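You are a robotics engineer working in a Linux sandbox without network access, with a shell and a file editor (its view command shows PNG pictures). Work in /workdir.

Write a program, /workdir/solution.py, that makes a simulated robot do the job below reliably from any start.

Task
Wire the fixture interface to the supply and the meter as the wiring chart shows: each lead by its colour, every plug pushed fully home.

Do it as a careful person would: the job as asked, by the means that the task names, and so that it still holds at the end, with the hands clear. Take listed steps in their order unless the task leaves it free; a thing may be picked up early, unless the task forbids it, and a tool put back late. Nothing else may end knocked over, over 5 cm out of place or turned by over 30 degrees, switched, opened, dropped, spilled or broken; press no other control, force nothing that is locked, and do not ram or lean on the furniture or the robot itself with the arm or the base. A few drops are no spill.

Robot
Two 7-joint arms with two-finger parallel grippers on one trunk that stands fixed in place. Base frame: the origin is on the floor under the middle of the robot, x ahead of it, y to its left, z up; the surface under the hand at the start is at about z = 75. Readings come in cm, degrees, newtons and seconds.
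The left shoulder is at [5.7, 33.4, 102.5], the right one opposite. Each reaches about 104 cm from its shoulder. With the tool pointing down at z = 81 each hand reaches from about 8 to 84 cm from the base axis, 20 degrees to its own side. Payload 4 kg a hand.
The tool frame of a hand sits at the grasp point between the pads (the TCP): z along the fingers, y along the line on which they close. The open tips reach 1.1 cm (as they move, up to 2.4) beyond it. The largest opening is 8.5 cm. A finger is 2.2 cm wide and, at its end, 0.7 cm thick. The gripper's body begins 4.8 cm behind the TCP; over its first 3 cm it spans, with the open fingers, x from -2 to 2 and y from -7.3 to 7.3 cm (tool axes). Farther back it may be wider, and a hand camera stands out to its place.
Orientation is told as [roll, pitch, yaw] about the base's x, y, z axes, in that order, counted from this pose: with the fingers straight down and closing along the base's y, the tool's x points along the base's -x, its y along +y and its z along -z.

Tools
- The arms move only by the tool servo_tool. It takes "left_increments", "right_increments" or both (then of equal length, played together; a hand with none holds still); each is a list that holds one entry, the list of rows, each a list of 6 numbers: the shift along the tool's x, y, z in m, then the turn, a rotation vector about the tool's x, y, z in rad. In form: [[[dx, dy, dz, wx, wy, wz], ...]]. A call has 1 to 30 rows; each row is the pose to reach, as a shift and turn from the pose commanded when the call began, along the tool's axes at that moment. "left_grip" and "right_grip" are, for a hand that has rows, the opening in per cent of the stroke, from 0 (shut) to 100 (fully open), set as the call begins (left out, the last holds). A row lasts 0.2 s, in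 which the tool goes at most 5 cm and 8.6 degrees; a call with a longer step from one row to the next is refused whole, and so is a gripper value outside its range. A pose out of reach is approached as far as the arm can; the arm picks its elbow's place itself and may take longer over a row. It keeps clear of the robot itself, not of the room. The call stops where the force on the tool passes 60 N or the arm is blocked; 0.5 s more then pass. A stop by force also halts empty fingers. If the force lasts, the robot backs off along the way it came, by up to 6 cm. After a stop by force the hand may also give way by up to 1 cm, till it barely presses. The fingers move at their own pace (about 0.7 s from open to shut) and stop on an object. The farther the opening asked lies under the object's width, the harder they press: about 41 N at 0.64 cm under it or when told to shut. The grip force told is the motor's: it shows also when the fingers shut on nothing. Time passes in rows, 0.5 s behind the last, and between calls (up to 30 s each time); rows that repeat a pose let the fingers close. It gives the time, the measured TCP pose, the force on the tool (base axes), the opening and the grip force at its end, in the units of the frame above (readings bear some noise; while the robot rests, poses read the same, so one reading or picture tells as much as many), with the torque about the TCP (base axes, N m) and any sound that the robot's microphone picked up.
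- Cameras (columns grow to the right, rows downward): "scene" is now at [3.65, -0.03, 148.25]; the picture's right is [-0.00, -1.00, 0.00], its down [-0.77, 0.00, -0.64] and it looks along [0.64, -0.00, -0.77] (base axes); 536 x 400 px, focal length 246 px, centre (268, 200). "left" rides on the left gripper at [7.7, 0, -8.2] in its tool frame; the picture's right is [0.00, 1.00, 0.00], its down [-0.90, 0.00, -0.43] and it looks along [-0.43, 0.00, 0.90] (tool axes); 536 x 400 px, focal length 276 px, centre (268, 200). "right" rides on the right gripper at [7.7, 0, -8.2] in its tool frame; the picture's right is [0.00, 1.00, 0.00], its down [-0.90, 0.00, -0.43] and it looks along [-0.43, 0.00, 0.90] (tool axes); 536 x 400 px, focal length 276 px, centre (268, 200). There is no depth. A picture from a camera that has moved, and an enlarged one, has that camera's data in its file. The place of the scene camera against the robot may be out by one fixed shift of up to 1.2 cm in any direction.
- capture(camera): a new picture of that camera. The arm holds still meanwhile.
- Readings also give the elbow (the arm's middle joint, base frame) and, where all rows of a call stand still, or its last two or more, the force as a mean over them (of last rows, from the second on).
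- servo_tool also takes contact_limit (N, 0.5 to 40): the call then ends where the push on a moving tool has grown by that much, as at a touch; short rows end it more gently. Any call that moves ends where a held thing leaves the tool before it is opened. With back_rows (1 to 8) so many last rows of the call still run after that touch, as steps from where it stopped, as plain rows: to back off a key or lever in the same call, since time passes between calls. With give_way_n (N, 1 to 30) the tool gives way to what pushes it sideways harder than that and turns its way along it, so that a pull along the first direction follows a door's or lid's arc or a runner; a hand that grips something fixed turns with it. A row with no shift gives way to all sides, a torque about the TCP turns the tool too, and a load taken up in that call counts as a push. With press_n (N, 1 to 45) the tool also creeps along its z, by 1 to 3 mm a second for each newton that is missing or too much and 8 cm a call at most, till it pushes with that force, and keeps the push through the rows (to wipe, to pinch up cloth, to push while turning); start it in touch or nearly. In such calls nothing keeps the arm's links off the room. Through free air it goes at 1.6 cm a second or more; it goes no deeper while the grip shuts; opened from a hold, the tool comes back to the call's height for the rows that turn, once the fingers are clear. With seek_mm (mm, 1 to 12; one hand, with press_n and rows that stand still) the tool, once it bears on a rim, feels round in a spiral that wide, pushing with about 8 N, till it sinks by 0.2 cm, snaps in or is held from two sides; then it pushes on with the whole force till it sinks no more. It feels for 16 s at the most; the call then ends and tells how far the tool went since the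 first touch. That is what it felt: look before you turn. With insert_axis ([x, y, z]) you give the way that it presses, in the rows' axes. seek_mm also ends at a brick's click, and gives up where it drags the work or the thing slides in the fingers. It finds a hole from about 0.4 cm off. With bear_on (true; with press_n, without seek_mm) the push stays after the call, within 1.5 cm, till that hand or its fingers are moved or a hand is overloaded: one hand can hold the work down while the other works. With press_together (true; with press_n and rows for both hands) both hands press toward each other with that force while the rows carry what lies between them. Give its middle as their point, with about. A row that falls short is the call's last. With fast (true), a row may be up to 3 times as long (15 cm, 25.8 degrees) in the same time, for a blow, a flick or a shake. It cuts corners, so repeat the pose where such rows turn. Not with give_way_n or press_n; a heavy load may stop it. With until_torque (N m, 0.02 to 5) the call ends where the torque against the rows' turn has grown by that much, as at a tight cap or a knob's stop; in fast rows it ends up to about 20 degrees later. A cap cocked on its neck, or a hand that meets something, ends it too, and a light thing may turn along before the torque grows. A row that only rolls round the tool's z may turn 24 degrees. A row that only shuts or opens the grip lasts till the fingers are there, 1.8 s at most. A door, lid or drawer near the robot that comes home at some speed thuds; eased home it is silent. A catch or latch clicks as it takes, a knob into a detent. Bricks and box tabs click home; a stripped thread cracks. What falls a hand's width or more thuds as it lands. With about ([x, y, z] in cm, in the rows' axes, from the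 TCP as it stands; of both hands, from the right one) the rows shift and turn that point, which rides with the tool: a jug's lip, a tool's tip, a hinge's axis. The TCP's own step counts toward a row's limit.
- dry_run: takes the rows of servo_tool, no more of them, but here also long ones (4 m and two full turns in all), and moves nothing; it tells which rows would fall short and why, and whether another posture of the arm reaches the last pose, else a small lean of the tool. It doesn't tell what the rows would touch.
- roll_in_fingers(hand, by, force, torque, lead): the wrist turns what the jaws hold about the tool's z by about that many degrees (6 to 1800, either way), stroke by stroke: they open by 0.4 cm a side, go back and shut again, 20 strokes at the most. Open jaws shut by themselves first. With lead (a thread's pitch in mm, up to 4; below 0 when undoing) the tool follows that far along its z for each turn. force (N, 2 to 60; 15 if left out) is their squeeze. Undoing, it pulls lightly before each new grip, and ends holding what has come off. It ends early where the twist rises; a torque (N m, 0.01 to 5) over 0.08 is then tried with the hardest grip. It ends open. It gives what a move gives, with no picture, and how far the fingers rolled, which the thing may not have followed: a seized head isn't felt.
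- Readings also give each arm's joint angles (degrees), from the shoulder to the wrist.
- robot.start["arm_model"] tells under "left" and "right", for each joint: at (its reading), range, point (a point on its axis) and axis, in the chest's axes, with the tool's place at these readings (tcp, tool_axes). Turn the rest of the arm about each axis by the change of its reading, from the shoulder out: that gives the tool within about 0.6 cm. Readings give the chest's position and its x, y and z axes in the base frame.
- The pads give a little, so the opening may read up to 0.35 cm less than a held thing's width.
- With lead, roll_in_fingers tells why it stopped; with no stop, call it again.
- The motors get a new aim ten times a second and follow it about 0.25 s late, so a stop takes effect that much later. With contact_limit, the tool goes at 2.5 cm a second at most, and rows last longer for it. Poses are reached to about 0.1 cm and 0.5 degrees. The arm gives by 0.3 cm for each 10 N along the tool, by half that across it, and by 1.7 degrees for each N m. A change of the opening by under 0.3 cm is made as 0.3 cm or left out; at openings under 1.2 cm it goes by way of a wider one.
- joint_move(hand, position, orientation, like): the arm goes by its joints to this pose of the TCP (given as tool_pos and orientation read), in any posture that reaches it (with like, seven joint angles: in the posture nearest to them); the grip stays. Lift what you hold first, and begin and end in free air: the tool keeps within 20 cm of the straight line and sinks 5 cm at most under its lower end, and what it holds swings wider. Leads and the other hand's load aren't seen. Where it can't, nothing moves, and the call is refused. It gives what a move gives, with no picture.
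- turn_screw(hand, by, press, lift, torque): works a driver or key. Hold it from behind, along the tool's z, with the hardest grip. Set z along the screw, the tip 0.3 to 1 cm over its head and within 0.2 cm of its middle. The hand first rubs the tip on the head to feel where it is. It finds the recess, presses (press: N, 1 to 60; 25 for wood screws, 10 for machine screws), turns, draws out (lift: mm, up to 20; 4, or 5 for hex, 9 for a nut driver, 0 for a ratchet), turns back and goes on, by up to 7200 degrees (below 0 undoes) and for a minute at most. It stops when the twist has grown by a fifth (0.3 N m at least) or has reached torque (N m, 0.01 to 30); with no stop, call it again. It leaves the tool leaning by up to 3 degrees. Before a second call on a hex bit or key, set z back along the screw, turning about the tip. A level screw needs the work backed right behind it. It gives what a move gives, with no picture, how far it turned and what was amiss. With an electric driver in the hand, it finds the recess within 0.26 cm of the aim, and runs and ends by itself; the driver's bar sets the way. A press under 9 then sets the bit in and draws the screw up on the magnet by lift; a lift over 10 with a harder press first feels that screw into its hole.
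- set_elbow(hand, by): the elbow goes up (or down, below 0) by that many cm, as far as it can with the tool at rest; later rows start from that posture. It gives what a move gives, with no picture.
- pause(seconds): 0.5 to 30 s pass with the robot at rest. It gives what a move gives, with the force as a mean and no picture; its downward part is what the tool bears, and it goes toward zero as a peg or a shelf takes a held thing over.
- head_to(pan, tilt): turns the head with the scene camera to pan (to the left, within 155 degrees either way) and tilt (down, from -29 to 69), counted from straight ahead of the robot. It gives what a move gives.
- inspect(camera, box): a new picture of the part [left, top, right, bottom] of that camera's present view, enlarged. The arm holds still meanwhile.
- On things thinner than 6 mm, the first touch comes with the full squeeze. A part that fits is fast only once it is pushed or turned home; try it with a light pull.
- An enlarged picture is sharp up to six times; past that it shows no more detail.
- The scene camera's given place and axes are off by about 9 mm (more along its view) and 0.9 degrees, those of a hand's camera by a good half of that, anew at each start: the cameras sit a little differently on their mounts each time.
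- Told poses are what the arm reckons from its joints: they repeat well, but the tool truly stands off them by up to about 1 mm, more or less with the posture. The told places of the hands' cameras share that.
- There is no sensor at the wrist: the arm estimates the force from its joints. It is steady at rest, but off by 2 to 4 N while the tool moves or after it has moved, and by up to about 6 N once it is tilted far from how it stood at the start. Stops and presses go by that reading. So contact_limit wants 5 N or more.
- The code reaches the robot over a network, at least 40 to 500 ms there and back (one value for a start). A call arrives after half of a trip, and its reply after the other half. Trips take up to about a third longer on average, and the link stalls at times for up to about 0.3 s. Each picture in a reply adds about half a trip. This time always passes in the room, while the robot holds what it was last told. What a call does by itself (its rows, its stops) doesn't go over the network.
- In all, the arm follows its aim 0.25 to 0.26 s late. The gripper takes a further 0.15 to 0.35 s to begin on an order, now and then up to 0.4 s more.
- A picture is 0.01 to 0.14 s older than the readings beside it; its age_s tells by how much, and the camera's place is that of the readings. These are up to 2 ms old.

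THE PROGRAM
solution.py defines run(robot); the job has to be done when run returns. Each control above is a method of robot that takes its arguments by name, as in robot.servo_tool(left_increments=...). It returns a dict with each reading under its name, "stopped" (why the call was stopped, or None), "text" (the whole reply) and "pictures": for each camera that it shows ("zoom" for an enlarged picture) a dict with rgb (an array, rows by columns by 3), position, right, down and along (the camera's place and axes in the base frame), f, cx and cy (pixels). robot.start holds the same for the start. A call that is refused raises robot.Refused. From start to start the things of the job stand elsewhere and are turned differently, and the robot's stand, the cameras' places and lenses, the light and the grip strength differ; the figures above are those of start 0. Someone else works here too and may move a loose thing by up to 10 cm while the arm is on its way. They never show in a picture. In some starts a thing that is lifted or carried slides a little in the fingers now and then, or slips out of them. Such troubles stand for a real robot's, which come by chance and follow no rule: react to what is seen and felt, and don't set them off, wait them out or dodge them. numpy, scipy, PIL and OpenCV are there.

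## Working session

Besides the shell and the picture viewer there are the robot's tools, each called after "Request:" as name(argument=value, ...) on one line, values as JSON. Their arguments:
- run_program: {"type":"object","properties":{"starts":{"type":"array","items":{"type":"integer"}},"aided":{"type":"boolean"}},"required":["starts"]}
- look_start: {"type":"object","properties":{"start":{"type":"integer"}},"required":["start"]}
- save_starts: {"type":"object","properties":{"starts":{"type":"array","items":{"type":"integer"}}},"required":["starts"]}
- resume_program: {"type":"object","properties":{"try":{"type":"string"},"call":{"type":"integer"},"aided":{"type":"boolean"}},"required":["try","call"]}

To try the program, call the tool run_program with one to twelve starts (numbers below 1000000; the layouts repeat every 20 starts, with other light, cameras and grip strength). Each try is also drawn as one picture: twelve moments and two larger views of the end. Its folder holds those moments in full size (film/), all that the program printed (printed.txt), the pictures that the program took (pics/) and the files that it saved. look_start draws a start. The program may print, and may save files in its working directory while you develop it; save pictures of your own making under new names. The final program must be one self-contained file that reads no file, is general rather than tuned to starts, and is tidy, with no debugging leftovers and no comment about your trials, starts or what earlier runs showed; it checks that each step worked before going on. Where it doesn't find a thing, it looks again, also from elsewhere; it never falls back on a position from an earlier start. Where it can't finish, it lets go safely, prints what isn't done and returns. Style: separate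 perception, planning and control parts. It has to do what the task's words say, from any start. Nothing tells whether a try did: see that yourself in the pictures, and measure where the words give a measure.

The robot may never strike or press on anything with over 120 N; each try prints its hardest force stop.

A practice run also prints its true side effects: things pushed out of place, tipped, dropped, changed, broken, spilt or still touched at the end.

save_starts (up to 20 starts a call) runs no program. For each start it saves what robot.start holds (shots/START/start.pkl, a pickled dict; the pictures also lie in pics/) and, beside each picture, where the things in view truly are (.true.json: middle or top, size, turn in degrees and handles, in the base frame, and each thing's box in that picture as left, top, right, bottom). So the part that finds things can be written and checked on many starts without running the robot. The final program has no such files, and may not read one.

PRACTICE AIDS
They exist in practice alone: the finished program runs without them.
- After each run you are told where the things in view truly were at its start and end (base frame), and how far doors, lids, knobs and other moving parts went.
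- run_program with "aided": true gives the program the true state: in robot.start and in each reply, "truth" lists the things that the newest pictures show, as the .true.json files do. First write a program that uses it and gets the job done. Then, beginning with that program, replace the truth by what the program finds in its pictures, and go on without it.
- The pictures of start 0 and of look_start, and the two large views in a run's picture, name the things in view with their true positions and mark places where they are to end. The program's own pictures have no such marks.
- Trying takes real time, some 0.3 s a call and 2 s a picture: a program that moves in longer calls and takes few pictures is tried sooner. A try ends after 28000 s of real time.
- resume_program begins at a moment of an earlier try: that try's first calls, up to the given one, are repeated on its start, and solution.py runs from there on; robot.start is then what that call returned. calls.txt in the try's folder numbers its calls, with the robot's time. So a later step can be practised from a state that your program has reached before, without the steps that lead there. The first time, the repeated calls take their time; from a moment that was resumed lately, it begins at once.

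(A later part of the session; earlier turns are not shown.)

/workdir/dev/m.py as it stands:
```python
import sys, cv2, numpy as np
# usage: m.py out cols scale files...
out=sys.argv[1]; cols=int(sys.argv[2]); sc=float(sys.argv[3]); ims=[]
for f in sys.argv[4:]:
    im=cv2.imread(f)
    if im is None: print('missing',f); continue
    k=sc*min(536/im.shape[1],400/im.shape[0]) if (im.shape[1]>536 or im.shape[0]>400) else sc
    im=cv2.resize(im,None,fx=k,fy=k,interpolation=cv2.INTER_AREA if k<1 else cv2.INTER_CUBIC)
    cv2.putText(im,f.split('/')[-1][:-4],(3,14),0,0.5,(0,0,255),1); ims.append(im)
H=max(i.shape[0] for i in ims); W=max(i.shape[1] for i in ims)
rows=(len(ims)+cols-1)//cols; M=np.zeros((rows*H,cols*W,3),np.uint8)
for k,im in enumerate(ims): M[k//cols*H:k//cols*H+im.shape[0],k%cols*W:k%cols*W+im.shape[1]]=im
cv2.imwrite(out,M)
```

```bash
cd /workdir && cat parts/p20_sockets.py parts/p30_plugs.py
```

```text
# ============================================================================
# Perception: sockets, and the faults of cameras and arms
# ============================================================================

def peak_offset(three):
    """Where the parabola through three values peaks, counted from the middle one."""
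    bend = three[0] - 2 * three[1] + three[2]
    return float(np.clip(0.5 * (three[0] - three[2]) / bend, -1, 1)) if bend < 0 else 0.0


def peaks_of(match, least, grid, step):
    """The peaks of a match over a level grid: rows of x, y, z and the match."""
    peaks = (match == ndimage.maximum_filter(match, int(1.2 / step))) & (match > least)
    found = []
    for i, j in np.argwhere(peaks[1:-1, 1:-1]) + 1:
        fine = [peak_offset(match[i - 1:i + 2, j]), peak_offset(match[i, j - 1:j + 2]), 0]
        found.append(np.r_[grid[i, j] + np.array(fine) * step, match[i, j]])
    return np.array(sorted(found, key=lambda peak: -peak[3])[:60]).reshape(-1, 4)


def find_rings(view, centre, half, step=0.06):
    """Sockets (brass rings in dark collars) on the level of `centre`: rows of x, y, z, match."""
    grid = plane_grid(centre, half, step)
    image = view.sample(grid)
    blur = max(0.04, 0.9 * view.pixel_size(centre)) * np.sqrt(2)
    n = int(np.ceil(COLLAR_RADIUS / step))
    radius = np.hypot(*np.mgrid[-n:n + 1, -n:n + 1]) * step
    inside = (radius <= COLLAR_RADIUS - 0.1 - 0.7 * blur).astype(np.float32)
    ring = erf((radius - HOLE_RADIUS) / blur) - erf((radius - BRASS_RADIUS) / blur)
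    ring = (ring - (ring * inside).sum() / inside.sum()) * inside
    ring = (ring / np.linalg.norm(ring) / np.sqrt(inside.sum())).astype(np.float32)
    inside /= inside.sum()
    warm = image[..., :2].mean(-1)
    spread = cv2.filter2D(warm ** 2, -1, inside) - cv2.filter2D(warm, -1, inside) ** 2
    match = cv2.filter2D(warm, -1, ring) / np.sqrt(np.maximum(spread, 0) + 16)
    brass = cv2.filter2D(warm - image[..., 2], -1, ring)
    return peaks_of(match * (brass > 2), 0.7, grid, step)


@dataclass
class Row:
    """A row of sockets, counted from the robot's left; `heading` points to the box's back."""
    middle: np.ndarray
    heading: float
    count: int

    @property
    def back(self):
        return level(self.heading)

    @property
    def left(self):
        return level(self.heading + 90)

    @property
    def frame(self):
        return Pose(self.middle, axes_from(UP, self.back))

    @property
    def half_length(self):
        return (self.count - 1) * SOCKET_PITCH / 2

    def sockets(self):
        return self.middle - np.outer(np.arange(self.count) - (self.count - 1) / 2, self.left) * SOCKET_PITCH


def find_row(rings, count):
    """The best row of `count` evenly spaced rings that runs across the bench, or None."""
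    best, best_score = None, 0.0
    slots = np.arange(count)
    for a, b in permutations(rings, 2):
        span = b[:3] - a[:3]
        apart = int(round(np.linalg.norm(span) / SOCKET_PITCH))
        if not 1 <= apart < count or span[1] > -abs(span[0]) \
                or abs(np.linalg.norm(span) / apart / SOCKET_PITCH - 1) > 0.08:
            continue
        for first in range(count - apart):
            points = a[:3] + np.outer(slots - first, span / apart)
            gaps = np.linalg.norm(points[:, None] - rings[None, :, :3], axis=2)
            near = gaps.min(1) < 0.35
            score = (rings[gaps.argmin(1), 3] - gaps.min(1))[near].sum()
            if near[0] and near[-1] and near.mean() >= 0.75 and score > best_score:
                best, best_score = Row(points.mean(0), azimuth_of(span) + 90, count), score
    return best


def find_rows(rings):
    """The row of the interface and, behind it, those of the supply and the meter; or None."""
    interface = find_row(rings, SOCKET_COUNTS["interface"])
    if interface is None:
        return None
    offset = rings[:, :3] - interface.middle
    behind = (offset @ interface.back > 5) & (offset @ interface.back < 20) & (np.abs(offset @ interface.left) < 24)
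    rows = {"interface": interface}
    for box, side in INSTRUMENT_SIDES.items():
        rows[box] = find_row(rings[behind & (side * offset @ interface.left > 0)], SOCKET_COUNTS[box])
    return rows if all(rows.values()) else None


def all_sockets(rows):
    return np.vstack([row.sockets() for row in rows.values()])


def match_sockets(view, sockets, slack):
    """Which of the sockets a view shows, its camera being up to `slack` off, and at which pixels."""
    low, high = sockets.min(0), sockets.max(0)
    rings = find_rings(view, (low + high) / 2, (high - low)[:2] / 2 + slack + 2)
    rings = rings[rings[:, 3] > 0.8]
    pixels = view.project(rings[:, :3])
    best, best_score = (np.zeros(0, int), np.zeros((0, 2))), 0.0
    for rise in np.linspace(-0.6, 0.6, 5) * slack:
        offsets = view.on_plane(pixels, low + UP * rise)[:, None, :2] - sockets[None, :, :2]
        for shift in offsets[np.linalg.norm(offsets, axis=2) < slack]:
            gaps = np.linalg.norm(offsets - shift, axis=2)
            near = gaps.min(1) < 0.7
            score = (1 - gaps.min(1)[near]).sum() - 0.2 * np.linalg.norm(shift)
            if score > best_score:
                best, best_score = (gaps.argmin(1)[near], pixels[near]), score
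    return best


def track_row(view, rows, box, free):
    """A box's row as the view shows its `free` sockets: the known row, unless they are seen to stand elsewhere."""
    row = rows[box]
    rings = find_rings(view, row.middle, (13, 13 + row.count * SOCKET_PITCH / 2))
    others = all_sockets({name: other for name, other in rows.items() if name != box})
    rings = rings[(rings[:, 3] > 0.85) & (cdist(rings[:, :3], others).min(1) > 0.8), :3]
    if not len(rings):
        return row

    def placed(x):
        return Row(row.middle + [x[0], x[1], 0], row.heading + x[2], row.count)

    def gaps(x):
        return cdist(placed(x).sockets()[free], rings).min(1)

    moves = [np.r_[(ring - socket)[:2], turn] for turn in range(-20, 21)
             for socket in placed([0, 0, turn]).sockets()[free] for ring in rings]
    move = max(moves, key=lambda x: ramp(gaps(x), 0.5, 0.1).sum() - np.linalg.norm(x) / 50)
    seen = gaps(move) < 0.4
    if seen.mean() < 0.7 or np.sum(gaps(np.zeros(3)) < 0.2) > 0.6 * seen.sum():
        return row
    return placed(least_squares(lambda x: np.r_[gaps(x)[seen], 0.01 * (x - move)], move + 0.01).x)


def adjust(rows, faults, sightings):
    """Socket rows and faults that explain the sightings (camera, view, indices, pixels) best, and the usual miss."""
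    cameras = list(faults)
    spread = np.tile(FAULT_SPREAD, len(cameras))

    def unpack(x):
        new_rows = {box: Row(np.r_[x[3 * k:3 * k + 2], x[9]], x[3 * k + 2], row.count)
                    for k, (box, row) in enumerate(rows.items())}
        return new_rows, dict(zip(cameras, x[10:].reshape(len(cameras), -1)))

    def misses(x):
        new_rows, new_faults = unpack(x)
        sockets = all_sockets(new_rows)
        return np.concatenate([(view.correct(new_faults[camera]).project(sockets[indices]) - pixels).ravel()
                               * view.pixel_size(sockets[0]) for camera, view, indices, pixels in sightings])

    def errors(x):
        """The misses, of which large ones count less, and how unlikely the faults are."""
        scaled = misses(x) / RING_NOISE
        return np.r_[scaled / (1 + scaled ** 2) ** 0.25, x[10:] / spread]

    first = np.concatenate([[*row.middle[:2], row.heading] for row in rows.values()]
                           + [[rows["interface"].middle[2]]] + list(faults.values()))
    fit = least_squares(errors, first, x_scale=np.r_[np.ones(10), spread], ftol=1e-4)
    return (*unpack(fit.x), float(np.median(np.abs(misses(fit.x)))))


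# ============================================================================
# Perception: plugs. A plug's frame sits in the middle of its body, z along the pin.
# ============================================================================

def likeness(rgb, colour, grey):
    """How much each pixel looks like a lead of this colour (0 to 1); `grey` is the bench's brightness."""
    hue, saturation, value = np.moveaxis(cv2.cvtColor(rgb.astype(np.float32) / 255, cv2.COLOR_RGB2HSV), -1, 0)
    if colour == "black":
        return ramp(value / grey, 0.72, 0.5) * ramp(saturation * value, 0.17, 0.1)
    if colour == "white":
        return ramp(value, min(1.02 * grey, 0.8), min(1.2 * grey, 0.92)) * ramp(saturation, 0.24, 0.14)
    middle, spread = HUES[colour]
    return ramp(np.abs(wrap(hue - middle)), 1.4 * spread, 0.8 * spread) * ramp(saturation, 0.2, 0.36) \
        * ramp(value, 0.06, 0.12)


def bench_grey(view):
    """The brightness of the bench, or of what else is plain and grey in a picture."""
    brightest, darkest = view.rgb[::4, ::4].max(-1) / 255, view.rgb[::4, ::4].min(-1) / 255
    plain = brightest[(brightest > 0.33) & (darkest > 0.75 * brightest)]
    return float(np.median(plain)) if plain.size else 0.55


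def find_blobs(view, colour, point, most=8):
    """Pixels of the patches of this colour that are about as large as a plug at `point`."""
    scale = min(1.0, 8 * view.pixel_size(point))
    match = cv2.resize(likeness(view.rgb, colour, bench_grey(view)), None, fx=scale, fy=scale,
                       interpolation=cv2.INTER_AREA)
    per_cm = scale / view.pixel_size(point)
    score = cv2.GaussianBlur(match, (0, 0), 0.5 * per_cm) - cv2.GaussianBlur(match, (0, 0), 2.0 * per_cm)
    peaks = np.argwhere((score == ndimage.maximum_filter(score, int(2 * per_cm))) & (score > 0.3))
    return (peaks[np.argsort(-score[tuple(peaks.T)])[:most], ::-1] + 0.5) / scale - 0.5


@dataclass
class Block:
    pose: Pose
    half: np.ndarray

    def hides(self, eye, points, beyond=False):
        """Which lines of sight to the points cross the block on their way (with `beyond`: anywhere)."""
        start = self.pose.to_tool(eye)
        way = self.pose.to_tool(points) - start
        way = np.where(np.abs(way) < 1e-9, 1e-9, way)
        one, other = (-self.half - start) / way, (self.half - start) / way
        enters, leaves = np.minimum(one, other).max(-1), np.maximum(one, other).min(-1)
        return (enters < leaves) & (beyond | (enters < 1))

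    def distance(self, points):
        return np.linalg.norm(np.maximum(np.abs(self.pose.to_tool(points)) - self.half, 0), axis=-1)


def block(pose, middle, half):
    return Block(pose.nudged([*middle, 0, 0, 0]), np.asarray(half, float))


def finger_blocks(tool, width):
    """The two finger tips of a hand, with a small margin."""
    return [block(tool, [0, side * (width / 2 + 0.45), -0.5], [PAD_HALF_WIDTH + 0.1, 0.42, PAD_TIP + 0.6])
            for side in (1, -1)]


def outline_samples():
    """Balls whose rims can lie on a plug's outline: centre, the line they sit on, their side, radius, part."""
    inner = np.array([BODY_WIDTH, BODY_WIDTH, BODY_LENGTH]) / 2 - BODY_ROUNDING
    x, y, z = axes = np.eye(3)
    samples = []
    for along, first, second in ((0, 1, 2), (1, 2, 0), (2, 0, 1)):
        for a, b, share in product((1, -1), (1, -1), np.linspace(-0.9, 0.9, 12 if along == 2 else 6)):
            sides = a * axes[first], b * axes[second]
            samples.append(((sides[0] + sides[1] + share * axes[along]) * inner, axes[along], sides,
                            BODY_ROUNDING, BODY))
    for side in (x, -x):
        for share in np.linspace(0.2, 0.85, 4):
            samples.append((-z * (BODY_LENGTH / 2 + share * BOOT_LENGTH), z, (side, side),
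                            np.interp(share, [0, 1], BOOT_RADII), BOOT))
        for share in np.linspace(0.2, 0.85, 9):
            samples.append((z * (BODY_LENGTH / 2 + share * PIN_LENGTH), z, (side, side), PIN_RADIUS, PIN))
    return [np.array(column) for column in zip(*samples)]


BODY, BOOT, PIN = range(3)
OUTLINE = outline_samples()


def outline(plug, view, hiding):
    """Points of a plug's outline as the view would show it, their outward normals and their parts."""
    centres, lines, sides, radii, parts = OUTLINE
    normals = unit(np.cross(lines, centres - plug.to_tool(view.at)))
    facing = np.einsum("kij,kj->ki", sides, normals)
    outward = np.where(facing[:, 0] >= 0, 1.0, -1.0)
    normals = (normals * outward[:, None]) @ plug.axes.T
    points = plug.to_base(centres) + normals * radii[:, None]
    body = block(plug, [0, 0, 0], np.array([BODY_WIDTH, BODY_WIDTH, BODY_LENGTH]) / 2)
    ends = [block(plug, [0, 0, TIP[2] / 2], [0.26, 0.26, TIP[2] / 2]), block(plug, [0, 0, -2], [0.4, 0.4, 1])]
    merged = np.where(parts == BODY, np.any([end.hides(view.at, points, True) for end in ends], axis=0),
                      body.hides(view.at, points, True))
    seen = (facing[:, 1] * outward >= 0) & ~merged & view.shows(points)
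    for obstacle in hiding:
        seen &= ~obstacle.hides(view.at, points)
    return points[seen], normals[seen], parts[seen]


def find_edges(view, colour, grey, points, normals, parts, reach):
    """For each outline point: how far out along its normal the plug's edge lies, and how clear it is."""
    step = max(0.02, 0.5 * view.pixel_size(points[0]))
    count = int(np.ceil(2 * reach / step))
    offsets = np.arange(-count - 4, count + 5) * step
    strip = view.sample(points[:, None] + normals[:, None] * offsets[:, None])
    match = likeness(strip, colour, grey)
    shaded = match if colour in HUES else np.maximum(match, 0.6 * ramp(np.ptp(strip, axis=-1), 45, 25))
    inside, outside = (shaded[:, :-8] + shaded[:, 1:-7]) / 2, (match[:, 8:] + match[:, 7:-1]) / 2
    roots = ndimage.gaussian_filter1d(np.sqrt(strip + 8), 0.8, axis=1)
    change = np.linalg.norm(roots[:, 5:-3] - roots[:, 3:-5], axis=-1)
    clear = change ** 2 / (change ** 2 + 0.8) * np.where(parts[:, None] == PIN, 0.5, inside * (1 - 0.7 * outside))
    offsets = offsets[4:-4]
    favour = clear * change ** 0.5 * np.exp(-0.5 * (offsets / reach) ** 2)
    best, rows = np.clip(favour.argmax(1), 1, len(offsets) - 2), np.arange(len(points))
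    near = best[:, None] + [-1, 0, 1]
    weights = favour[rows[:, None], near] ** 2 + 1e-12
    return (weights * offsets[near]).sum(1) / weights.sum(1), clear[rows, best]


@dataclass
class Sighting:
    """A plug's pose, and the share of its outline that the pictures bear out."""
    pose: Pose
    quality: float


def fit_plug(views, colour, guess, spread, hiding=(), start=None, reaches=(0.4, 0.3, 0.2, 0.15, 0.1, 0.07)):
    """Fits a plug's outline to the views. `spread` tells how far (cm, degrees; plug's axes) the guess may be off."""
    spread = np.r_[spread[:3], np.radians(spread[3:]), np.full(3 * len(views), VIEW_DISAGREEMENT)]
    greys = [bench_grey(view) for view in views]
    state = np.r_[np.zeros(6) if start is None else start, np.zeros(3 * len(views))]
    quality = 0.0
    for reach in reaches:
        plug = guess.nudged(state[:6])
        slopes, misses, clears = [], [], []
        for k, view in enumerate(views):
            points, normals, parts = outline(plug.shifted(state[6 + 3 * k:9 + 3 * k]), view, hiding)
            if len(points):
                miss, clear = find_edges(view, colour, greys[k], points, normals, parts, reach)
                slope = np.zeros((len(points), len(state)))
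                slope[:, :3], slope[:, 3:6] = normals @ guess.axes, np.cross(points - plug.at, normals) @ plug.axes
                slope[:, 6 + 3 * k:9 + 3 * k] = normals
                slopes.append(slope), misses.append(miss), clears.append(clear)
        if not slopes:
            return Sighting(plug, 0.0)
        slope, miss, clear = np.vstack(slopes), np.concatenate(misses), np.concatenate(clears)
        step = np.zeros(len(state))
        for tolerance in (reach, reach / 2, reach / 3):
            weights = clear / (1 + ((miss - slope @ step) / tolerance) ** 2) / EDGE_NOISE ** 2
            step = np.linalg.solve(slope.T @ (slope * weights[:, None]) + np.diag(spread ** -2),
                                   slope.T @ (weights * miss) - state / spread ** 2)
        state = state + step
        tolerance = max(0.045, max(view.pixel_size(plug.at) for view in views))
        quality = float(np.mean(ramp(clear, 0.05, 0.3) * np.exp(-0.5 * ((miss - slope @ step) / tolerance) ** 2)))
    return Sighting(guess.nudged(state[:6]), quality)


def best_of(sightings):
    return max(sightings, key=lambda sighting: sighting.quality, default=Sighting(None, 0.0))


def stands_out(view, colour, plug):
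    """How far a lying plug is borne out by its surroundings: filled with its colour, set off, and on a cord."""
    along, across = plug.axes[:, 2], plug.axes[:, 1]
    body = plane_grid(plug.at, (1.0, 0.3), 0.1, along, across)
    beside = np.vstack([plane_grid(plug.at + across * side * 1.6, (1.6, 0.2), 0.2, along, across) for side in (1, -1)])
    fan = np.array([level(azimuth_of(-along) + turn) for turn in range(-50, 51, 2)])
    cord = plug.to_base([0, 0, -BODY_LENGTH / 2 - BOOT_LENGTH]) + np.linspace(0.4, 1.4, 4)[:, None, None] * fan
    if not view.shows(beside).all():
        return 0.0
    body, beside, cord = (likeness(view.sample(points), colour, bench_grey(view)) for points in (body, beside, cord))
    return float(ramp(body.mean(), 0.2, 0.6) * ramp(beside.mean(), 0.5, 0.2) * ramp(cord.max(1).mean(), 0.0, 0.4))


def find_lying(view, colour, height):
    """The plugs of this colour that lie on a level surface in the view, the clearest first."""
    found = []
    for pixel in find_blobs(view, colour, view.on_plane(view.size / 2, UP * height), 14):
        point = view.on_plane(pixel, UP * (height + BODY_WIDTH / 2))
        fits = [fit_plug([view], colour, Pose(point, axes_from(level(azimuth), UP)), LYING_SPREAD)
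                for azimuth in range(0, 360, 30)]
        found.append(best_of(Sighting(fit.pose, fit.quality * stands_out(view, colour, fit.pose)) for fit in fits))
    return sorted(found, key=lambda sighting: -sighting.quality)


def find_resting(view, colour, plug, height, hiding):
    """A lying plug seen from near by: flat as expected or, if that fits better, turned round or propped up."""
    def fit(rise, turns, spread):
        at = view.on_plane(view.project(plug.at), UP * (height + BODY_WIDTH / 2 + rise))
        guess = Pose(at, axes_from(plug.axes[:, 2] * [1, 1, 0], UP)).nudged(np.r_[0, 0, 0, np.radians(turns)])
        return fit_plug([view], colour, guess, spread, hiding)

    flat = best_of(fit(0, [turn, 0, 0], LYING_SPREAD) for turn in (0, 180))
    if flat.quality > 0.85:
        return flat
    propped = best_of(fit(rise, [0, pitch, roll], PROPPED_SPREAD)
                      for rise, pitch, roll in product((0.3, 0.9), (-15, 0, 15), (-20, 0, 20)))
    return propped if propped.quality > flat.quality + 0.1 else flat


def find_hanging(view, colour, expected):
    """The plug of this colour that hangs pin down near `expected`."""
    found = []
    for pixel, rise, azimuth in product(find_blobs(view, colour, expected, 4), (-3, 0, 3), (0, 30, 60)):
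        point = view.on_plane(pixel, expected + UP * rise)
        if np.linalg.norm((point - expected)[:2]) < 10:
            found.append(fit_plug([view], colour, Pose(point, axes_from(-UP, level(azimuth))), HANGING_SPREAD))
    return best_of(found)


def find_held(views, colour, tool, width, hold):
    """The plug in a hand's fingers, which may have slid and turned since it lay at `hold`."""
    roll = np.arccos(np.clip((width + 0.03 - 2 * BODY_ROUNDING) / (BODY_WIDTH - 2 * BODY_ROUNDING) / 2 ** 0.5, 0, 1))
    roll = np.pi / 4 - roll if width > BODY_WIDTH + 0.1 else 0.0
    flat = tool.carrying(Pose(hold.at * [1, 0, 1], axes_from(hold.axes[:, 2] * [1, 0, 1], [1, 0, 0])))
    fingers = finger_blocks(tool, width)
    rough = best_of(fit_plug(views, colour, flat.nudged([0, 0, 0, 0, 0, sign * roll]), HELD_SPREAD, fingers,
                             np.r_[across, 0, along, 0, np.radians(turn), 0])
                    for sign, across, along, turn in
                    product((1, -1) if roll else (0,), (-0.5, 0, 0.5), (-0.5, 0, 0.5), (-10, 0, 10)))
    return best_of(fit_plug(views, colour, rough.pose, HELD_SPREAD, fingers,
                            np.r_[across, 0, 0, 0, np.radians(turn), 0], (0.1, 0.1, 0.07))
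                   for across, turn in product(np.linspace(-0.3, 0.3, 7), (-4, 0, 4)))


def find_seated(view, colour, socket, heading, hiding=()):
    """The plug that stands in a socket, or on it."""
    home = Pose(socket + UP * BODY_LENGTH / 2, axes_from(-UP, level(heading)))
    return best_of(fit_plug([view], colour, home.nudged([0, 0, 0, 0, 0, np.radians(roll)]), SEATED_SPREAD, hiding,
                            np.r_[0, 0, -proud, 0, 0, 0]) for proud, roll in product((0, 0.6, 1.3), (0, 30, 60)))


def protrusion(plug, socket):
    """How far a plug stands out of its socket, more than one that is home."""
    return float(plug.at[2] - socket[2] - BODY_LENGTH / 2)


def crowding(view, colour, plug):
    """The share of the room for the fingers, beside a lying plug, that other leads take up."""
    room = plane_grid(plug.at - plug.axes[:, 2] * 0.6 - UP * 0.3, (2.0, 2.3), 0.1, plug.axes[:, 2], plug.axes[:, 1])
    rgb, grey = view.sample(room), bench_grey(view)
    return float(np.mean(np.max([likeness(rgb, other, grey) for other in COLOURS
                                 if other not in (colour, "black")], axis=0) > 0.7))
```

```bash
cd /workdir && cat parts/p40_chart.py; cat dev/log.py dev/trace.py dev/sum.py dev/sh.sh; cat tmp/lib.py tmp/ed.py; ls runs | tail -30; ls runs/029_start9 | head -30
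```

```text
# ============================================================================
# Perception: the wiring chart
# ============================================================================

@dataclass
class Lead:
    """One line of the chart: the lead's colour, its instrument, and its socket there and on the interface."""
    colour: str
    instrument: str
    instrument_socket: int
    interface_socket: int

    @property
    def sockets(self):
        return {self.instrument: self.instrument_socket, "interface": self.interface_socket}


def chart_frame(rows):
    """About where the chart's diagram stands: x up the chart, y to its left."""
    interface = rows["interface"]
    foot = np.mean([rows[box].middle for box in INSTRUMENT_SIDES], axis=0) + interface.back * CHART_BEHIND
    upward = UP * np.cos(np.radians(CHART_LEAN)) + interface.back * np.sin(np.radians(CHART_LEAN))
    return Pose(foot - UP * BOX_HEIGHT + upward * 21.5, axes_from(np.cross(upward, interface.left), upward))


def find_dots(image, grid, step):
    """Discs with a dark outline: rows of x, y, z, match."""
    light = np.log(image.mean(-1) + 10)

    def round_about(radius):
        return np.array([ndimage.shift(light, level(azimuth)[:2] * radius / step, order=1, mode="nearest")
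                         for azimuth in range(0, 360, 20)])

    rim = np.minimum(round_about(DOT_RADIUS - 0.1), round_about(DOT_RADIUS))
    darker = np.percentile(round_about(DOT_RADIUS + 0.25) - rim, 25, axis=0)
    match = np.minimum(darker, 0.3 + 0.1 * darker) - round_about(DOT_RADIUS - 0.3).std(0)
    return peaks_of(cv2.GaussianBlur(match, (0, 0), 0.7) + 0.5, 0.52, grid, step)


def read_chart(view, frame, step=0.08):
    """The leads that the diagram shows, from the colours of the dots at their ends, and its true frame; or None."""
    grid = plane_grid([0, 0, 0], (11, 24), step)
    rows = find_rows(find_dots(view.sample(frame.to_base(grid)), grid, step))
    if rows is None:
        return None
    patch = plane_grid([0, 0, 0], (0.2, 0.2), 0.1).reshape(1, -1, 3)
    dots = {box: np.median(view.sample(frame.to_base(row.sockets()[:, None] + patch)), axis=1)[None]
            for box, row in rows.items()}
    paper = np.percentile(view.sample(frame.to_base(grid)).max(-1), 70) / 255

    def places(rgb):
        """For each colour the dot that has it, or None if a colour is missing."""
        match = np.vstack([likeness(rgb, colour, 0.6 * paper) for colour in COLOURS])
        match[COLOURS.index("white")] *= ramp(rgb.max(-1)[0] / 255, 0.6 * paper, 0.95 * paper)
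        chosen = linear_sum_assignment(match, maximize=True)
        return chosen[1] if match[chosen].min() > 0.4 else None

    ends = [(box, socket) for box in INSTRUMENT_SIDES for socket in range(SOCKET_COUNTS[box])]
    upper, lower = places(np.hstack([dots[box] for box in INSTRUMENT_SIDES])), places(dots["interface"])
    if upper is None or lower is None:
        return None
    return ([Lead(colour, *ends[end], int(socket)) for colour, end, socket in zip(COLOURS, upper, lower)],
            frame.shifted(frame.axes[:, 1] * rows["interface"].middle[1]))



# ---- development overlay -------------------------------------------------
import builtins, pickle, time
np.set_printoptions(suppress=True, precision=2, linewidth=220)
def log(*a):
    with open('log.txt','a') as f: builtins.print(*a,file=f)
class Spy:
    def __init__(s,robot):
        s.r=robot; s.start=robot.start; s.Refused=robot.Refused; s.n=0; s.last=dict(robot.start); s.tag=''; s.extra=lambda:None; s.t0=time.time(); s.truth=robot.start.get('truth')
        if len(s.start.get('pictures') or {})<3: s.start=dict(s.start,pictures={c:robot.capture(camera=c)['pictures'][c] for c in('scene','left','right')})
    def __getattr__(s,name):
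        fn=getattr(s.r,name)
        def call(**kw):
            s.n+=1
            try: rep=fn(**kw)
            except s.r.Refused as e:
                log(s.n,'REFUSED',name,e); raise
            s.last.update(rep)
            if rep.get('truth') is not None: s.truth=rep['truth']
            if name in('capture','inspect'):
                pic=dict(list(rep['pictures'].values())[0]); fn_=f"{s.n:03d}_{s.tag}_{kw['camera']}"
                cv2.imwrite(fn_+'.png',pic.pop('rgb')[...,::-1])
                pickle.dump(dict(pic=pic,camera=kw['camera'],truth=rep.get('truth'),extra=s.extra(),read={k:v for k,v in s.last.items() if k not in('pictures','arm_model','truth','text')}),open(fn_+'.pkl','wb'))
                log(s.n,'PIC',fn_)
            elif name=='dry_run': log(s.n,'DRY',{k:v for k,v in rep.items() if k not in ('truth','pictures','text') and not k.startswith(('left_','right_','chest','head'))},rep['text'][:400].replace('\n',' | '))
            else:
                hs=[h for h in('left','right') if h+'_increments' in kw or kw.get('hand')==h]
                txt=[l for l in rep['text'].split('\n') if not l.startswith(('time','left_','right_','chest','head'))]
                log(s.n,name[:5],'t',rep.get('time'),'r%d'%(time.time()-s.t0),{k:(round(v,1) if isinstance(v,float) else v) for k,v in kw.items() if 'incre' not in k and k not in('insert_axis','like','position','orientation')} or '',*[f"{h[0].upper()} {rep[h+'_tool_pos']} {rep[h+'_orientation']} F{rep[h+'_force']} w{rep[h+'_width']}/{rep[h+'_gripper_force']:.0f} J{[int(j) for j in rep[h+'_joint angles']]}".replace(', ',',') for h in hs],' | '.join(txt)[:420])
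            return rep
        return call
def _trace():
    G=globals(); S={}
    def near_truth(colour,pose):
        T=[t for t in (S['spy'].truth or []) if t['name']==colour+' patch plug']
        if not T or pose is None: return ''
        t=min(T,key=lambda t:np.linalg.norm(t['centre']-pose.at)); return f"err {pose.to_base([0,0,0.29])-t['centre']} tilt {t['tilt']}"
    depth=[0]
    def wrapfit(name):
        fn=G[name]
        def w(*a,**k):
            depth[0]+=1; t=time.process_time()
            try: r=fn(*a,**k)
            finally: depth[0]-=1
            if depth[0]==0:
                for s in (r if isinstance(r,list) else [r])[:3]:
                    log('   FIT',name,a[1],'q%.2f'%s.quality,*(() if s.pose is None else (s.pose.at,'tilt %.1f az %.0f'%(np.degrees(np.arccos(np.clip(-s.pose.axes[2,2],-1,1))),azimuth_of(s.pose.axes[:,2 if abs(s.pose.axes[2,2])<.7 else 0])),near_truth(a[1],s.pose))),'cpu %.1f'%(time.process_time()-t))
            return r
        G[name]=w
    for n in ('fit_plug','find_lying','find_resting','find_hanging','find_held','find_seated'): wrapfit(n)
    def wrapm(name):
        fn=getattr(Patching,name)
        def w(self,*a,**k):
            log('>>',self.colour,name,*[getattr(x,'name','') for x in a]); old=S['spy'].tag; S['spy'].tag=self.colour+'_'+name.replace('_','')
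            try: r=fn(self,*a,**k)
            except Setback as e: log('SETBACK',name,e); raise
            finally: S['spy'].tag=old
            if name in('measure_hold','catch','pick_up'): log('   HOLD',*[f"{h.name} {h.hold.at} slant {slant_of(h.hold):.1f} w {h.width} ready {ready_for_socket(h.hold,47 if h is self.near else 55)}" for h in (a or [self.near if name=='pick_up' else self.far])])
            if name=='see_protrusion': log('   PROUD',a[0].name,r if r is None else round(r,2))
            return r
        setattr(Patching,name,w)
    for n,f in list(vars(Patching).items()):
        if n in('pick_up','search','hoist','let_hang','watch_hanging','catch','measure_hold','push_home','plug_in','regroup','lay_down','come_over_sockets','see_protrusion','grip_standing','take_out'): wrapm(n)
    rd=Machine.rock_down
    def rock_down(m,h,s):
        log('   ROCK',h.name); r=rd(m,h,s); log('   ROCKED',r); return r
    Machine.rock_down=rock_down
    co=Patching.come_over_sockets
    def cos_(self):
        co(self); log('   AIMERR',*[h.pose.at-g.at for h,g in self.over_sockets(.6,0).items()])
    Patching.come_over_sockets=cos_
    sv=G['survey']
    def survey(m):
        S['spy'].extra=lambda:dict(mounts=m.faults,holds={h.name:(h.hold.at,h.hold.axes) for h in m.hands.values() if h.hold})
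        b=sv(m); log('SURVEY',[(r.middle,round(float(r.heading),1)) for r in b.rows.values()],[(x[:3],np.degrees(x[3:])) for x in m.faults.values()])
        pickle.dump((m.faults,[(k,r.middle,r.heading,r.count) for k,r in b.rows.items()]),open('survey.pk','wb')); return b
    G['survey']=survey
    rp=G['ranked_picks']
    def ranked_picks(b,h,found):
        r=rp(b,h,found); log('   PICKS',np.round([p for _,p in found],1),[(p.at[:2],k) for p,k in r[:2]]); return r
    G['ranked_picks']=ranked_picks
    tr=G['track_row']
    def track_row(view,rows,box,free):
        t=time.process_time(); r=tr(view,rows,box,free); S0=rows[box].sockets()[free]; rings=find_rings(view,rows[box].middle,(13,13+rows[box].count*1.7)); D=cdist(S0,rings[:,:3]) if len(rings) else np.full((len(S0),1),9.); ok=D.min(1)<.5
        log('   TRACK',box,'MOVED %s %.1f'%(r.middle-rows[box].middle,r.heading-rows[box].heading) if r is not rows[box] else 'same',f'{ok.sum()}/{len(free)}',*(((rings[D.argmin(1)][ok,:3]-S0[ok]).mean(0)[:2],'min %.2f'%rings[D.argmin(1)][ok,3].min()) if ok.any() else ()),'false',rings[cdist(rings[:,:3],all_sockets(rows)).min(1)>.8,3][:2],'cpu %.1f'%(time.process_time()-t)); return r
    G['track_row']=track_row
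    nh=G['not_home']
    def not_home(m,b,leads):
        S['spy'].tag='final'; r=nh(m,b,leads); log('FINAL done',len(leads),'not home',[l.colour for l in r]); return r
    G['not_home']=not_home
    run0=G['run']
    def run(robot):
        S['spy']=Spy(robot); (G.get('dev_run') or run0)(S['spy'])
    G['run']=run
_trace()
# compact per-lead summary of runs: sum.py run...
import sys,re
for run in sys.argv[1:]:
    L=open(run+'/log.txt').read().split('\n'); print('==',run[5:],end=''); cur=None; out=[]; grip=''
    def flush():
        if out: print(' |',cur[:3],' '.join(o for o in out if o!='pick')[:600],end='')
    for l in L:
        m=re.match(r'>> (\w+) (\w+) ?(\w*)',l)
        if m:
            if m[1]!=cur: flush(); cur=m[1]; out=[]
            step=m[2]
            if step in('let_hang','regroup','lay_down','grip_standing','take_out'): out.append(step.upper()+m[3][:1])
        elif 'PICKS' in l:
            m=re.search(r'turn=(\d+), pitch=(\d+), roll=(-?\d+)',l); out.append('pick'+('' if m and m.groups()==('0','52','0') else str(m and m.groups())))
        elif 'HOLD' in l:
            m=re.search(r'HOLD (\w)\w+ \[ *(\S+) +\S+ +(\S+?) *\] slant (\S+) w (\S+) ready (\w)',l)
            if m and step=='measure_hold': out.append(f"{m[1]}{float(m[4]):.0f}{'' if m[6]=='T' else '!'}"+(f"q{q}" if float(q)<.76 else '')+(f"w{m[5]}" if float(m[5])>1.4 else ''))
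        elif 'FIT' in l:
            q=re.search(r' q(\S+)',l)[1].lstrip('0')
        elif 'press_n' in l:
            w=re.search(r'first touch: \[(\S+), (\S+), (\S+)\]',l); g=re.search(r'w\S+/(\d+)',l)
            out.append('P'+((f"({(float(w[1])**2+float(w[2])**2)**.5:.2f})" if (float(w[1])**2+float(w[2])**2)**.5>.2 else '') if w else '(-)')+('' if 'snap' in l else 'NOSNAP')); grip=g[1] if g else ''
        elif 'ROCKED' in l: out.append('ROCK'+l.split()[-1][0])
        elif 'PROUD' in l:
            z=l.split()[-1]
            if z=='None' or abs(float(z))>.15 or float(q)<.58: out.append('z'+z+'q'+q)
        elif 'TRACK' in l and ('MOVED' in l or ' 0/' in l): out.append('{'+l.strip()[:60]+'}')
        elif l.startswith('SETBACK'):
            t='<'+l.split(' ',2)[2][:70]+'>'
            if not out or out[-1]!=t: out.append(t)
        elif l.startswith('FINAL'): flush(); out=[]; print(' ',l[:400],end='')
        elif re.search('heard: (?!snap)',l): out.append('~'+re.search(r'heard: (\w+)',l)[1])
    flush(); print('  grip',grip,'elbows',sum(' set_e' in l for l in L),'short',sum('out of reach' in l for l in L),'t',re.findall(r' t (\S+) r(\d+)','\n'.join(L))[-1])
# show the log of a run: sh.sh [run] 
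cd /workdir; d=${1:-$(ls -d runs/* | sort | tail -1)}; grep -v PIC $d/log.txt | sed -E 's/\|? ?(left|right) joints allow[^]]*\]//g; s/; the commanded pose is now the measured one//' | cut -c1-${W:-300}
import sys,pickle,time,glob,json,os
for f in sorted(glob.glob('/workdir/parts/p*.py')): exec(open(f).read())
np.set_printoptions(suppress=True,precision=2,linewidth=200)
def load(f):
    f=f[:-4] if f[-4]=='.' else f
    d=pickle.load(open(f+'.pkl','rb'))
    if 'rgb' not in d['pic']: d['pic']['rgb']=cv2.imread(f+'.png')[...,::-1]
    return d
def draw(view,plug,hiding=(),centre=None,half=3.5,size=300,text=''):
    c=view.project(plug.at if centre is None else centre); r=half/view.pixel_size(plug.at); k=size/(2*r)
    M=np.array([[k,0,size/2-k*c[0]],[0,k,size/2-k*c[1]]]); im=cv2.warpAffine(view.rgb,M,(size,size),flags=cv2.INTER_CUBIC).clip(0,255).astype(np.uint8)[...,::-1].copy()
    p,n,parts=outline(plug,view,hiding)
    for u in view.project(p): cv2.circle(im,tuple(int(round(x*16)) for x in M@np.r_[u,1]),20,(255,0,255) ,-1,cv2.LINE_AA,4)
    cv2.putText(im,text,(2,12),0,0.42,(0,255,255),1); return im
def sheet(ims,cols,out='/workdir/tmp/a.png'):
    ims=ims+[ims[0]*0]*(-len(ims)%cols); cv2.imwrite(out,np.vstack([np.hstack(ims[i:i+cols]) for i in range(0,len(ims),cols)]))
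def tool_of(read,h): return Pose(np.array(read[h+'_tool_pos']),Rotation.from_euler('xyz',read[h+'_orientation'],degrees=True).as_matrix()*[-1,1,-1])
def start_of(run): return pickle.load(open(f"/workdir/shots/{int(run.split('start')[1].split('/')[0])%20}/start.pkl",'rb'))
def view_of(d,faults,links):
    c=d['camera']; return View(d['pic'],faults[c],*(() if c=='scene' else (links[c].twists(np.array(d['read'][c+'_joint angles'])),)))
def calib(run):
    st=start_of(run); links={h:Linkage(st,h) for h in('left','right')}
    mounts,rr=pickle.load(open(run+'/survey.pk','rb')); rows={k:Row(m,h,c) for k,m,h,c in rr}
    if len(mounts['left'])==13: return rows,mounts,links
    F={c:np.r_[m,np.zeros(7)] for c,m in mounts.items()}; sight=[]
    for f in sorted(glob.glob(run+'/0[0-2]*__*.pkl'))[1:]:
        d=load(f); v=view_of(d,F,links); i,p=match_sockets(v,all_sockets(rows),1.0)
        if len(i)>=8: sight.append((d['camera'],v,i,p))
    t=time.time(); rows,F,miss=adjust(rows,F,sight); print(run,'adjust %.1fs miss %.3f'%(time.time()-t,miss),[(r.middle,round(float(r.heading),2)) for r in rows.values()])
    return rows,F,links
def true_tool(d,h,F,links): return ORIGIN.nudged(F[h][6:]@links[h].twists(np.array(d['read'][h+'_joint angles']))).carrying(tool_of(d['read'],h))
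def angle_between(a,b): return float(np.degrees(np.arccos(np.clip(unit(a)@unit(b),-1,1))))
def sub(p,old,new):
    p='/workdir/parts/'+p if '/' not in p else p
    s=open(p).read(); assert s.count(old)==1,(p,old,s.count(old)); open(p,'w').write(s.replace(old,new))
def between(p,a,b,new):
    p='/workdir/parts/'+p if '/' not in p else p
    s=open(p).read(); i=s.index(a); j=s.index(b,i) if b else len(s); open(p,'w').write(s[:i]+new+s[j:])
H,G,S,P,C,PL,CT,J='p00_head.py p10_geometry.py p20_sockets.py p30_plugs.py p40_chart.py p50_planning.py p60_control.py p70_job.py'.split()
012_start0
013_start0
014_start0
015_start0
016_start0
017_start0
018_start0
019_start0
020_start1
020_start2
020_start3
020_start4
021_start1
021_start14
022_start1
022_start2
022_start3
022_start4
023_start2
024_start2
025_start2
026_start3
027_start2
028_start2
029_start10
029_start11
029_start5
029_start6
029_start8
029_start9
006__scene.pkl
006__scene.png
007__scene.pkl
007__scene.png
008__scene.pkl
008__scene.png
010__left.pkl
010__left.png
012__left.pkl
012__left.png
014__left.pkl
014__left.png
016__left.pkl
016__left.png
019__left.pkl
019__left.png
021__left.pkl
021__left.png
023__left.pkl
023__left.png
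027__right.pkl
027__right.png
029__right.pkl
029__right.png
031__right.pkl
031__right.png
033__right.pkl
033__right.png
036__right.pkl
036__right.png
```

```bash
cd /workdir && python dev/sum.py runs/029_*; ls runs/029_start9/*final*; tail -16 runs/029_start9/log.txt | cut -c1-200; python dev/m.py tmp/a.png 2 1.0 runs/029_start9/*final*.png
```

```text
== 029_start10 | bla l40 r38 P P | ora pick('0', '52', '6') l38 r38 P P | red l38! LAY_DOWN LET_HANG pick('0', '46', '6') l19! LAY_DOWN LET_HANG l39 r40 P P | yel <the left hand can't get to where it was sent> REGROUP l35 r37 P P | blu r38 l38 P P | gre r39 l38 P P | whi r38 l38q.74 P P z0.01q.57 | pur r39 l38 P P  FINAL done 8 not home []  grip 23 elbows 39 short 19 t ('1092.0', '1019')
== 029_start11 | bla l38 r37 P P | ora l38 r39 P P | red l38 r38 P P | yel l39 r37 P P | blu r39 l37 P P | gre r38 l38 P P | whi r38 l39 P P | pur r39 l38 P P  FINAL done 8 not home []  grip 35 elbows 17 short 3 t ('759.6', '733')
== 029_start5 | bla l39 r37w1.72 P PNOSNAP z0.22q.63 ROCKT | ora l38 r38 P P | red l42 r38 P P | yel l38 r37 P P | blu r38 l45 P P | gre r39 l41 P P | whi r38 l36 P P | pur r43 l42 P P  FINAL done 8 not home []  grip 29 elbows 17 short 1 t ('782.7', '760')
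== 029_start6 | bla l39 r34 P P | ora pick('0', '46', '12') l44! LAY_DOWN LET_HANG pick('0', '46', '6') l44 r38 P P | red l38 r37 P P | yel l39 r36 P P | blu r38 l38 P P | gre r39 l39 P P | whi pick('0', '15', '-12') LAY_DOWN r32 l40 P P | pur r38 l38 P P  FINAL done 8 not home []  grip 42 elbows 21 short 1 t ('977.1', '855')
== 029_start8 | bla l38 r37 P P | ora l39 r39 P P | red l38 r38 P P | yel l38 r37 P P | blu r39 l40 P P | gre r38 l38 P P | whi pick('0', '52', '-6') r38 l38 P P | pur r39 l42 P P  FINAL done 8 not home []  grip 25 elbows 18 short 0 t ('899.2', '797')
== 029_start9 | bla l38 r38 P P | ora l39 r35 P P | red l39 r37 P P | yel l39 r38 P P | blu r39 l38 P P | gre r39 l37 P P | whi r39 l37 P P | pur r39 l40 P P  FINAL done 8 not home ['black']  grip 35 elbows 16 short 1 t ('777.8', '752')
runs/029_start9/458_final_scene.pkl
runs/029_start9/458_final_scene.png
runs/029_start9/459_final_scene.pkl
runs/029_start9/459_final_scene.png
runs/029_start9/460_final_scene.pkl
runs/029_start9/460_final_scene.png
   FIT find_seated yellow q0.95 [44.44  7.48 80.89] tilt 0.2 az 1 err [-0.06 -0.02 -0.3 ] tilt 0 cpu 0.0
   FIT find_seated blue q0.95 [44.44 -9.53 81.12] tilt 0.8 az -89 err [-0.07 -0.03 -0.07] tilt 0 cpu 0.0
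   FIT find_seated green q0.94 [44.43 -2.74 81.09] tilt 0.5 az -4  cpu 0.0
   FIT find_seated white q0.73 [ 44.43 -16.33  81.15] tilt 0.1 az -2  cpu 0.0
   FIT find_seated purple q0.92 [44.43 -6.17 80.92] tilt 0.9 az -7  cpu 0.0
459 PIC 459_final_scene
   FIT find_seated black q0.70 [55.67  3.43 82.38] tilt 0.4 az 6 err [-0.03 -0.07  1.19] tilt 0 cpu 0.1
   FIT find_seated orange q0.87 [55.41  6.82 81.21] tilt 0.6 az 3 err [-0.09 -0.09  0.02] tilt 0 cpu 0.0
   FIT find_seated red q0.85 [55.15 10.24 81.19] tilt 0.2 az -80 err [-0.05 -0.06  0.  ] tilt 1 cpu 0.0
   FIT find_seated yellow q0.87 [54.89 13.6  81.2 ] tilt 0.9 az 4 err [-0.11 -0.01  0.01] tilt 0 cpu 0.0
460 PIC 460_final_scene
   FIT find_seated blue q0.82 [56.04 -5.28 80.91] tilt 1.6 az -13 err [-0.07 -0.08 -0.28] tilt 0 cpu 0.1
   FIT find_seated green q0.86 [56.1  -8.67 81.17] tilt 0.7 az 2  cpu 0.1
   FIT find_seated white q0.73 [ 56.16 -12.07  81.23] tilt 0.7 az 1  cpu 0.1
   FIT find_seated purple q0.88 [ 56.21 -15.46  81.19] tilt 0.6 az 0  cpu 0.0
FINAL done 8 not home ['black']
```

View /workdir/tmp/a.png

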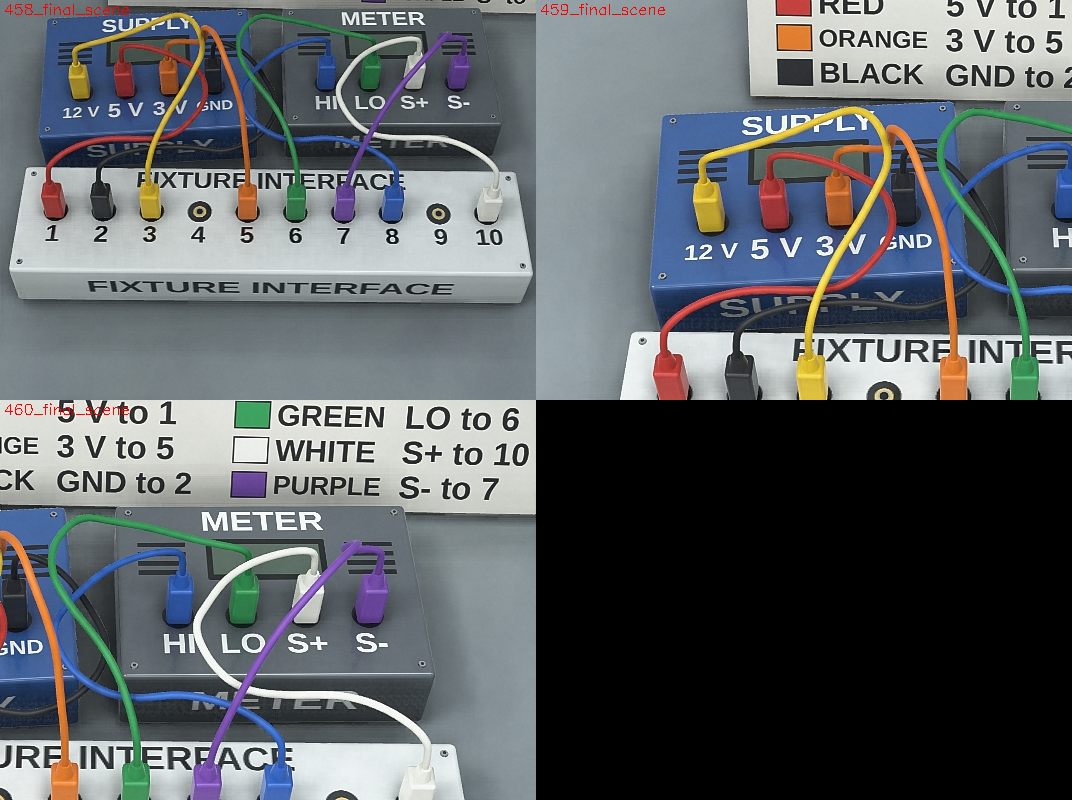

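```bash
cd /workdir && W=170 dev/sh.sh runs/029_start10 | awk '/>> red pick_up/{p=1} />> yellow hoist/{p=0} p' | grep -E "HOLD|PICKS|>> red (pick|lay|let|plug)|find_resting|find_held|SETBACK|_grip': 0" | cut -c1-200; echo; W=170 dev/sh.sh runs/029_start6 | awk '/>> orange pick_up/{p=1} />> red pick_up/{p=0} p' | grep -E "HOLD|PICKS|>> orange (pick|lay|let|plug)|find_resting|find_held|SETBACK|_grip': 0" | cut -c1-200
```

```text
>> red pick_up
   FIT find_resting red q0.93 [47.8  29.51 75.68] tilt 90.0 az -141 err [-0.02  0.02 -0.02] tilt 86 cpu 0.0
   FIT find_resting red q0.92 [47.83 29.5  75.68] tilt 90.0 az -141 err [-0.    0.02 -0.02] tilt 86 cpu 0.0
148 servo t 280.0 r246 {'left_grip': 0.0} L [49.09,30.52,77.89] [-0.7,52.2,38.2] F[-0.2,0.0,10.2] w1.28/23 J[-13,69,-3,60,-18,97,158]
   HOLD left [-0.76  0.02  2.6 ] slant 37.8 w 1.28 ready True
164 servo t 312.8 r277 {'right_grip': 0.0} R [51.0,27.99,88.22] [0.4,-41.6,44.7] F[0.5,-0.9,1.4] w1.32/23 J[60,47,7,81,14,11,154]
   HOLD right [-0.07  0.03  2.08] slant 38.3 w 1.32 ready True
   FIT find_held red q0.91 [55.53 30.41 95.35] tilt 0.7 az 88 err [0.03 0.01 0.06] tilt 1 cpu 0.4
   HOLD left [-0.87 -0.01  2.57] slant 37.9 w 1.32 ready False
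>> red lay_down
>> red let_hang
>> red pick_up
   FIT find_resting red q0.86 [43.49 -4.62 75.93] tilt 74.9 az -82 err [ 0.03  0.   -0.35] tilt 63 cpu 0.1
   FIT find_resting red q0.94 [43.49 -4.61 76.3 ] tilt 64.8 az -82 err [ 0.03  0.03 -0.03] tilt 63 cpu 0.1
197 servo t 392.3 r350 {'left_grip': 0.0} L [43.12,-3.19,78.43] [-8.6,45.8,92.2] F[-0.4,0.0,2.5] w1.32/23 J[30,47,8,125,-120,47,175]
   HOLD left [-0.51  0.03  2.52] slant 18.9 w 1.32 ready False
214 servo t 426.0 r382 {'right_grip': 0.0} R [51.19,28.87,87.21] [0.0,-39.9,30.0] F[1.0,-1.1,1.9] w1.32/23 J[62,51,1,72,43,27,114]
   HOLD right [-0.05  0.08  2.02] slant 38.7 w 1.32 ready True
   FIT find_held red q0.90 [55.59 30.47 95.24] tilt 5.7 az 87 err [-0.01  0.04  0.05] tilt 5 cpu 0.5
   HOLD left [-0.47  0.03  2.5 ] slant 19.4 w 1.32 ready False
>> red lay_down
>> red let_hang
>> red pick_up
   FIT find_resting red q0.84 [41.87 -4.39 75.67] tilt 90.0 az -51 err [-0.05 -0.02  0.07] tilt 90 cpu 0.1
   FIT find_resting red q0.89 [41.86 -4.41 75.68] tilt 89.9 az -51 err [-0.06 -0.03  0.08] tilt 90 cpu 0.0
248 servo t 507.0 r460 {'left_grip': 0.0} L [40.86,-3.17,77.54] [-0.5,51.9,128.7] F[-0.3,0.5,1.9] w1.32/23 J[60,57,25,141,-162,71,160]
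   HOLD left [-0.47 -0.01  2.4 ] slant 38.0 w 1.32 ready True
267 servo t 542.9 r493 {'right_grip': 0.0} R [49.46,31.98,88.24] [0.3,-39.9,5.1] F[0.3,-0.9,0.8] w1.32/23 J[69,62,0,45,41,59,98]
   HOLD right [-0.04  0.02  2.16] slant 39.2 w 1.32 ready True
   FIT find_held red q0.91 [55.56 30.46 95.18] tilt 0.9 az 87 err [ 0.06 -0.04 -0.01] tilt 1 cpu 0.5
   HOLD left [-0.47  0.01  2.4 ] slant 38.8 w 1.32 ready True
   FIT find_held red q0.93 [48.51 23.5  95.16] tilt 0.6 az 180 err [ 0.01  0.   -0.03] tilt 1 cpu 0.5
   HOLD right [-0.05  0.02  2.19] slant 39.8 w 1.32 ready True
>> red plug_in
SETBACK pick_up the left hand can't get to where it was sent
   FIT find_resting yellow q0.90 [62.13 31.77 75.68] tilt 89.9 az -101 err [-0.03 -0.01  0.08] tilt 90 cpu 0.0
   FIT find_resting yellow q0.87 [62.13 31.81 75.68] tilt 89.9 az -101 err [-0.03  0.03  0.08] tilt 90 cpu 0.0
318 servo t 642.6 r571 {'left_grip': 0.0} L [62.44,33.46,77.58] [0.0,52.1,79.0] F[0.8,0.2,4.5] w1.28/22 J[-28,74,-18,52,-25,84,129]
   HOLD left [-0.47 -0.02  2.43] slant 37.8 w 1.28 ready True

>> orange pick_up
   FIT find_resting orange q0.86 [76.38 29.48 75.72] tilt 90.0 az -101 err [0.03 0.09 0.12] tilt 90 cpu 0.0
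   FIT find_resting orange q0.85 [76.44 29.45 75.72] tilt 90.1 az -98 err [0.09 0.06 0.12] tilt 90 cpu 0.0
102 servo t 187.6 r143 {'left_grip': 0.0} L [76.15,30.98,78.08] [-17.1,44.9,69.8] F[-0.7,0.8,1.1] w1.32/42 J[-17,82,-1,23,-44,88,127]
   HOLD left [-0.65  0.02  2.75] slant 44.1 w 1.32 ready False
121 servo t 221.6 r178 {'right_grip': 0.0} R [53.74,28.73,87.85] [-0.4,-40.1,25.1] F[-0.9,-0.4,0.4] w1.28/42 J[64,53,6,66,35,31,117]
   HOLD right [-0.07  0.04  2.04] slant 38.5 w 1.28 ready True
   FIT find_held orange q0.91 [58.89 30.59 95.26] tilt 0.6 az 92 err [-0.01  0.09  0.07] tilt 1 cpu 0.5
   HOLD left [-0.58 -0.02  2.67] slant 44.4 w 1.32 ready False
>> orange lay_down
>> orange let_hang
>> orange pick_up
   FIT find_resting orange q0.90 [49.39 -3.72 75.73] tilt 89.7 az -96 err [0.06 0.1  0.02] tilt 90 cpu 0.0
   FIT find_resting orange q0.90 [49.36 -3.72 75.72] tilt 89.7 az -95 err [0.03 0.09 0.02] tilt 90 cpu 0.0
154 servo t 298.9 r242 {'left_grip': 0.0} L [49.26,-2.39,77.88] [-8.6,45.7,78.6] F[-1.6,0.4,-1.5] w1.32/42 J[6,53,-15,105,-77,32,154]
   HOLD left [-0.6  -0.    2.47] slant 43.8 w 1.32 ready True
172 servo t 332.5 r271 {'right_grip': 0.0} R [56.66,28.15,89.11] [-0.2,-40.1,5.1] F[0.2,0.6,-1.4] w1.32/42 J[63,61,2,46,38,55,104]
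   HOLD right [-0.03 -0.    2.08] slant 40.6 w 1.32 ready True
   FIT find_held orange q0.91 [59.   30.59 95.22] tilt 0.6 az 91 err [0.   0.09 0.03] tilt 1 cpu 0.4
   HOLD left [-0.49  0.01  2.44] slant 44.5 w 1.28 ready True
   FIT find_held orange q0.93 [52.07 23.51 95.21] tilt 3.0 az 179 err [-0.01  0.11  0.02] tilt 3 cpu 0.4
   HOLD right [-0.1   0.06  2.1 ] slant 37.7 w 1.32 ready True
>> orange plug_in
```

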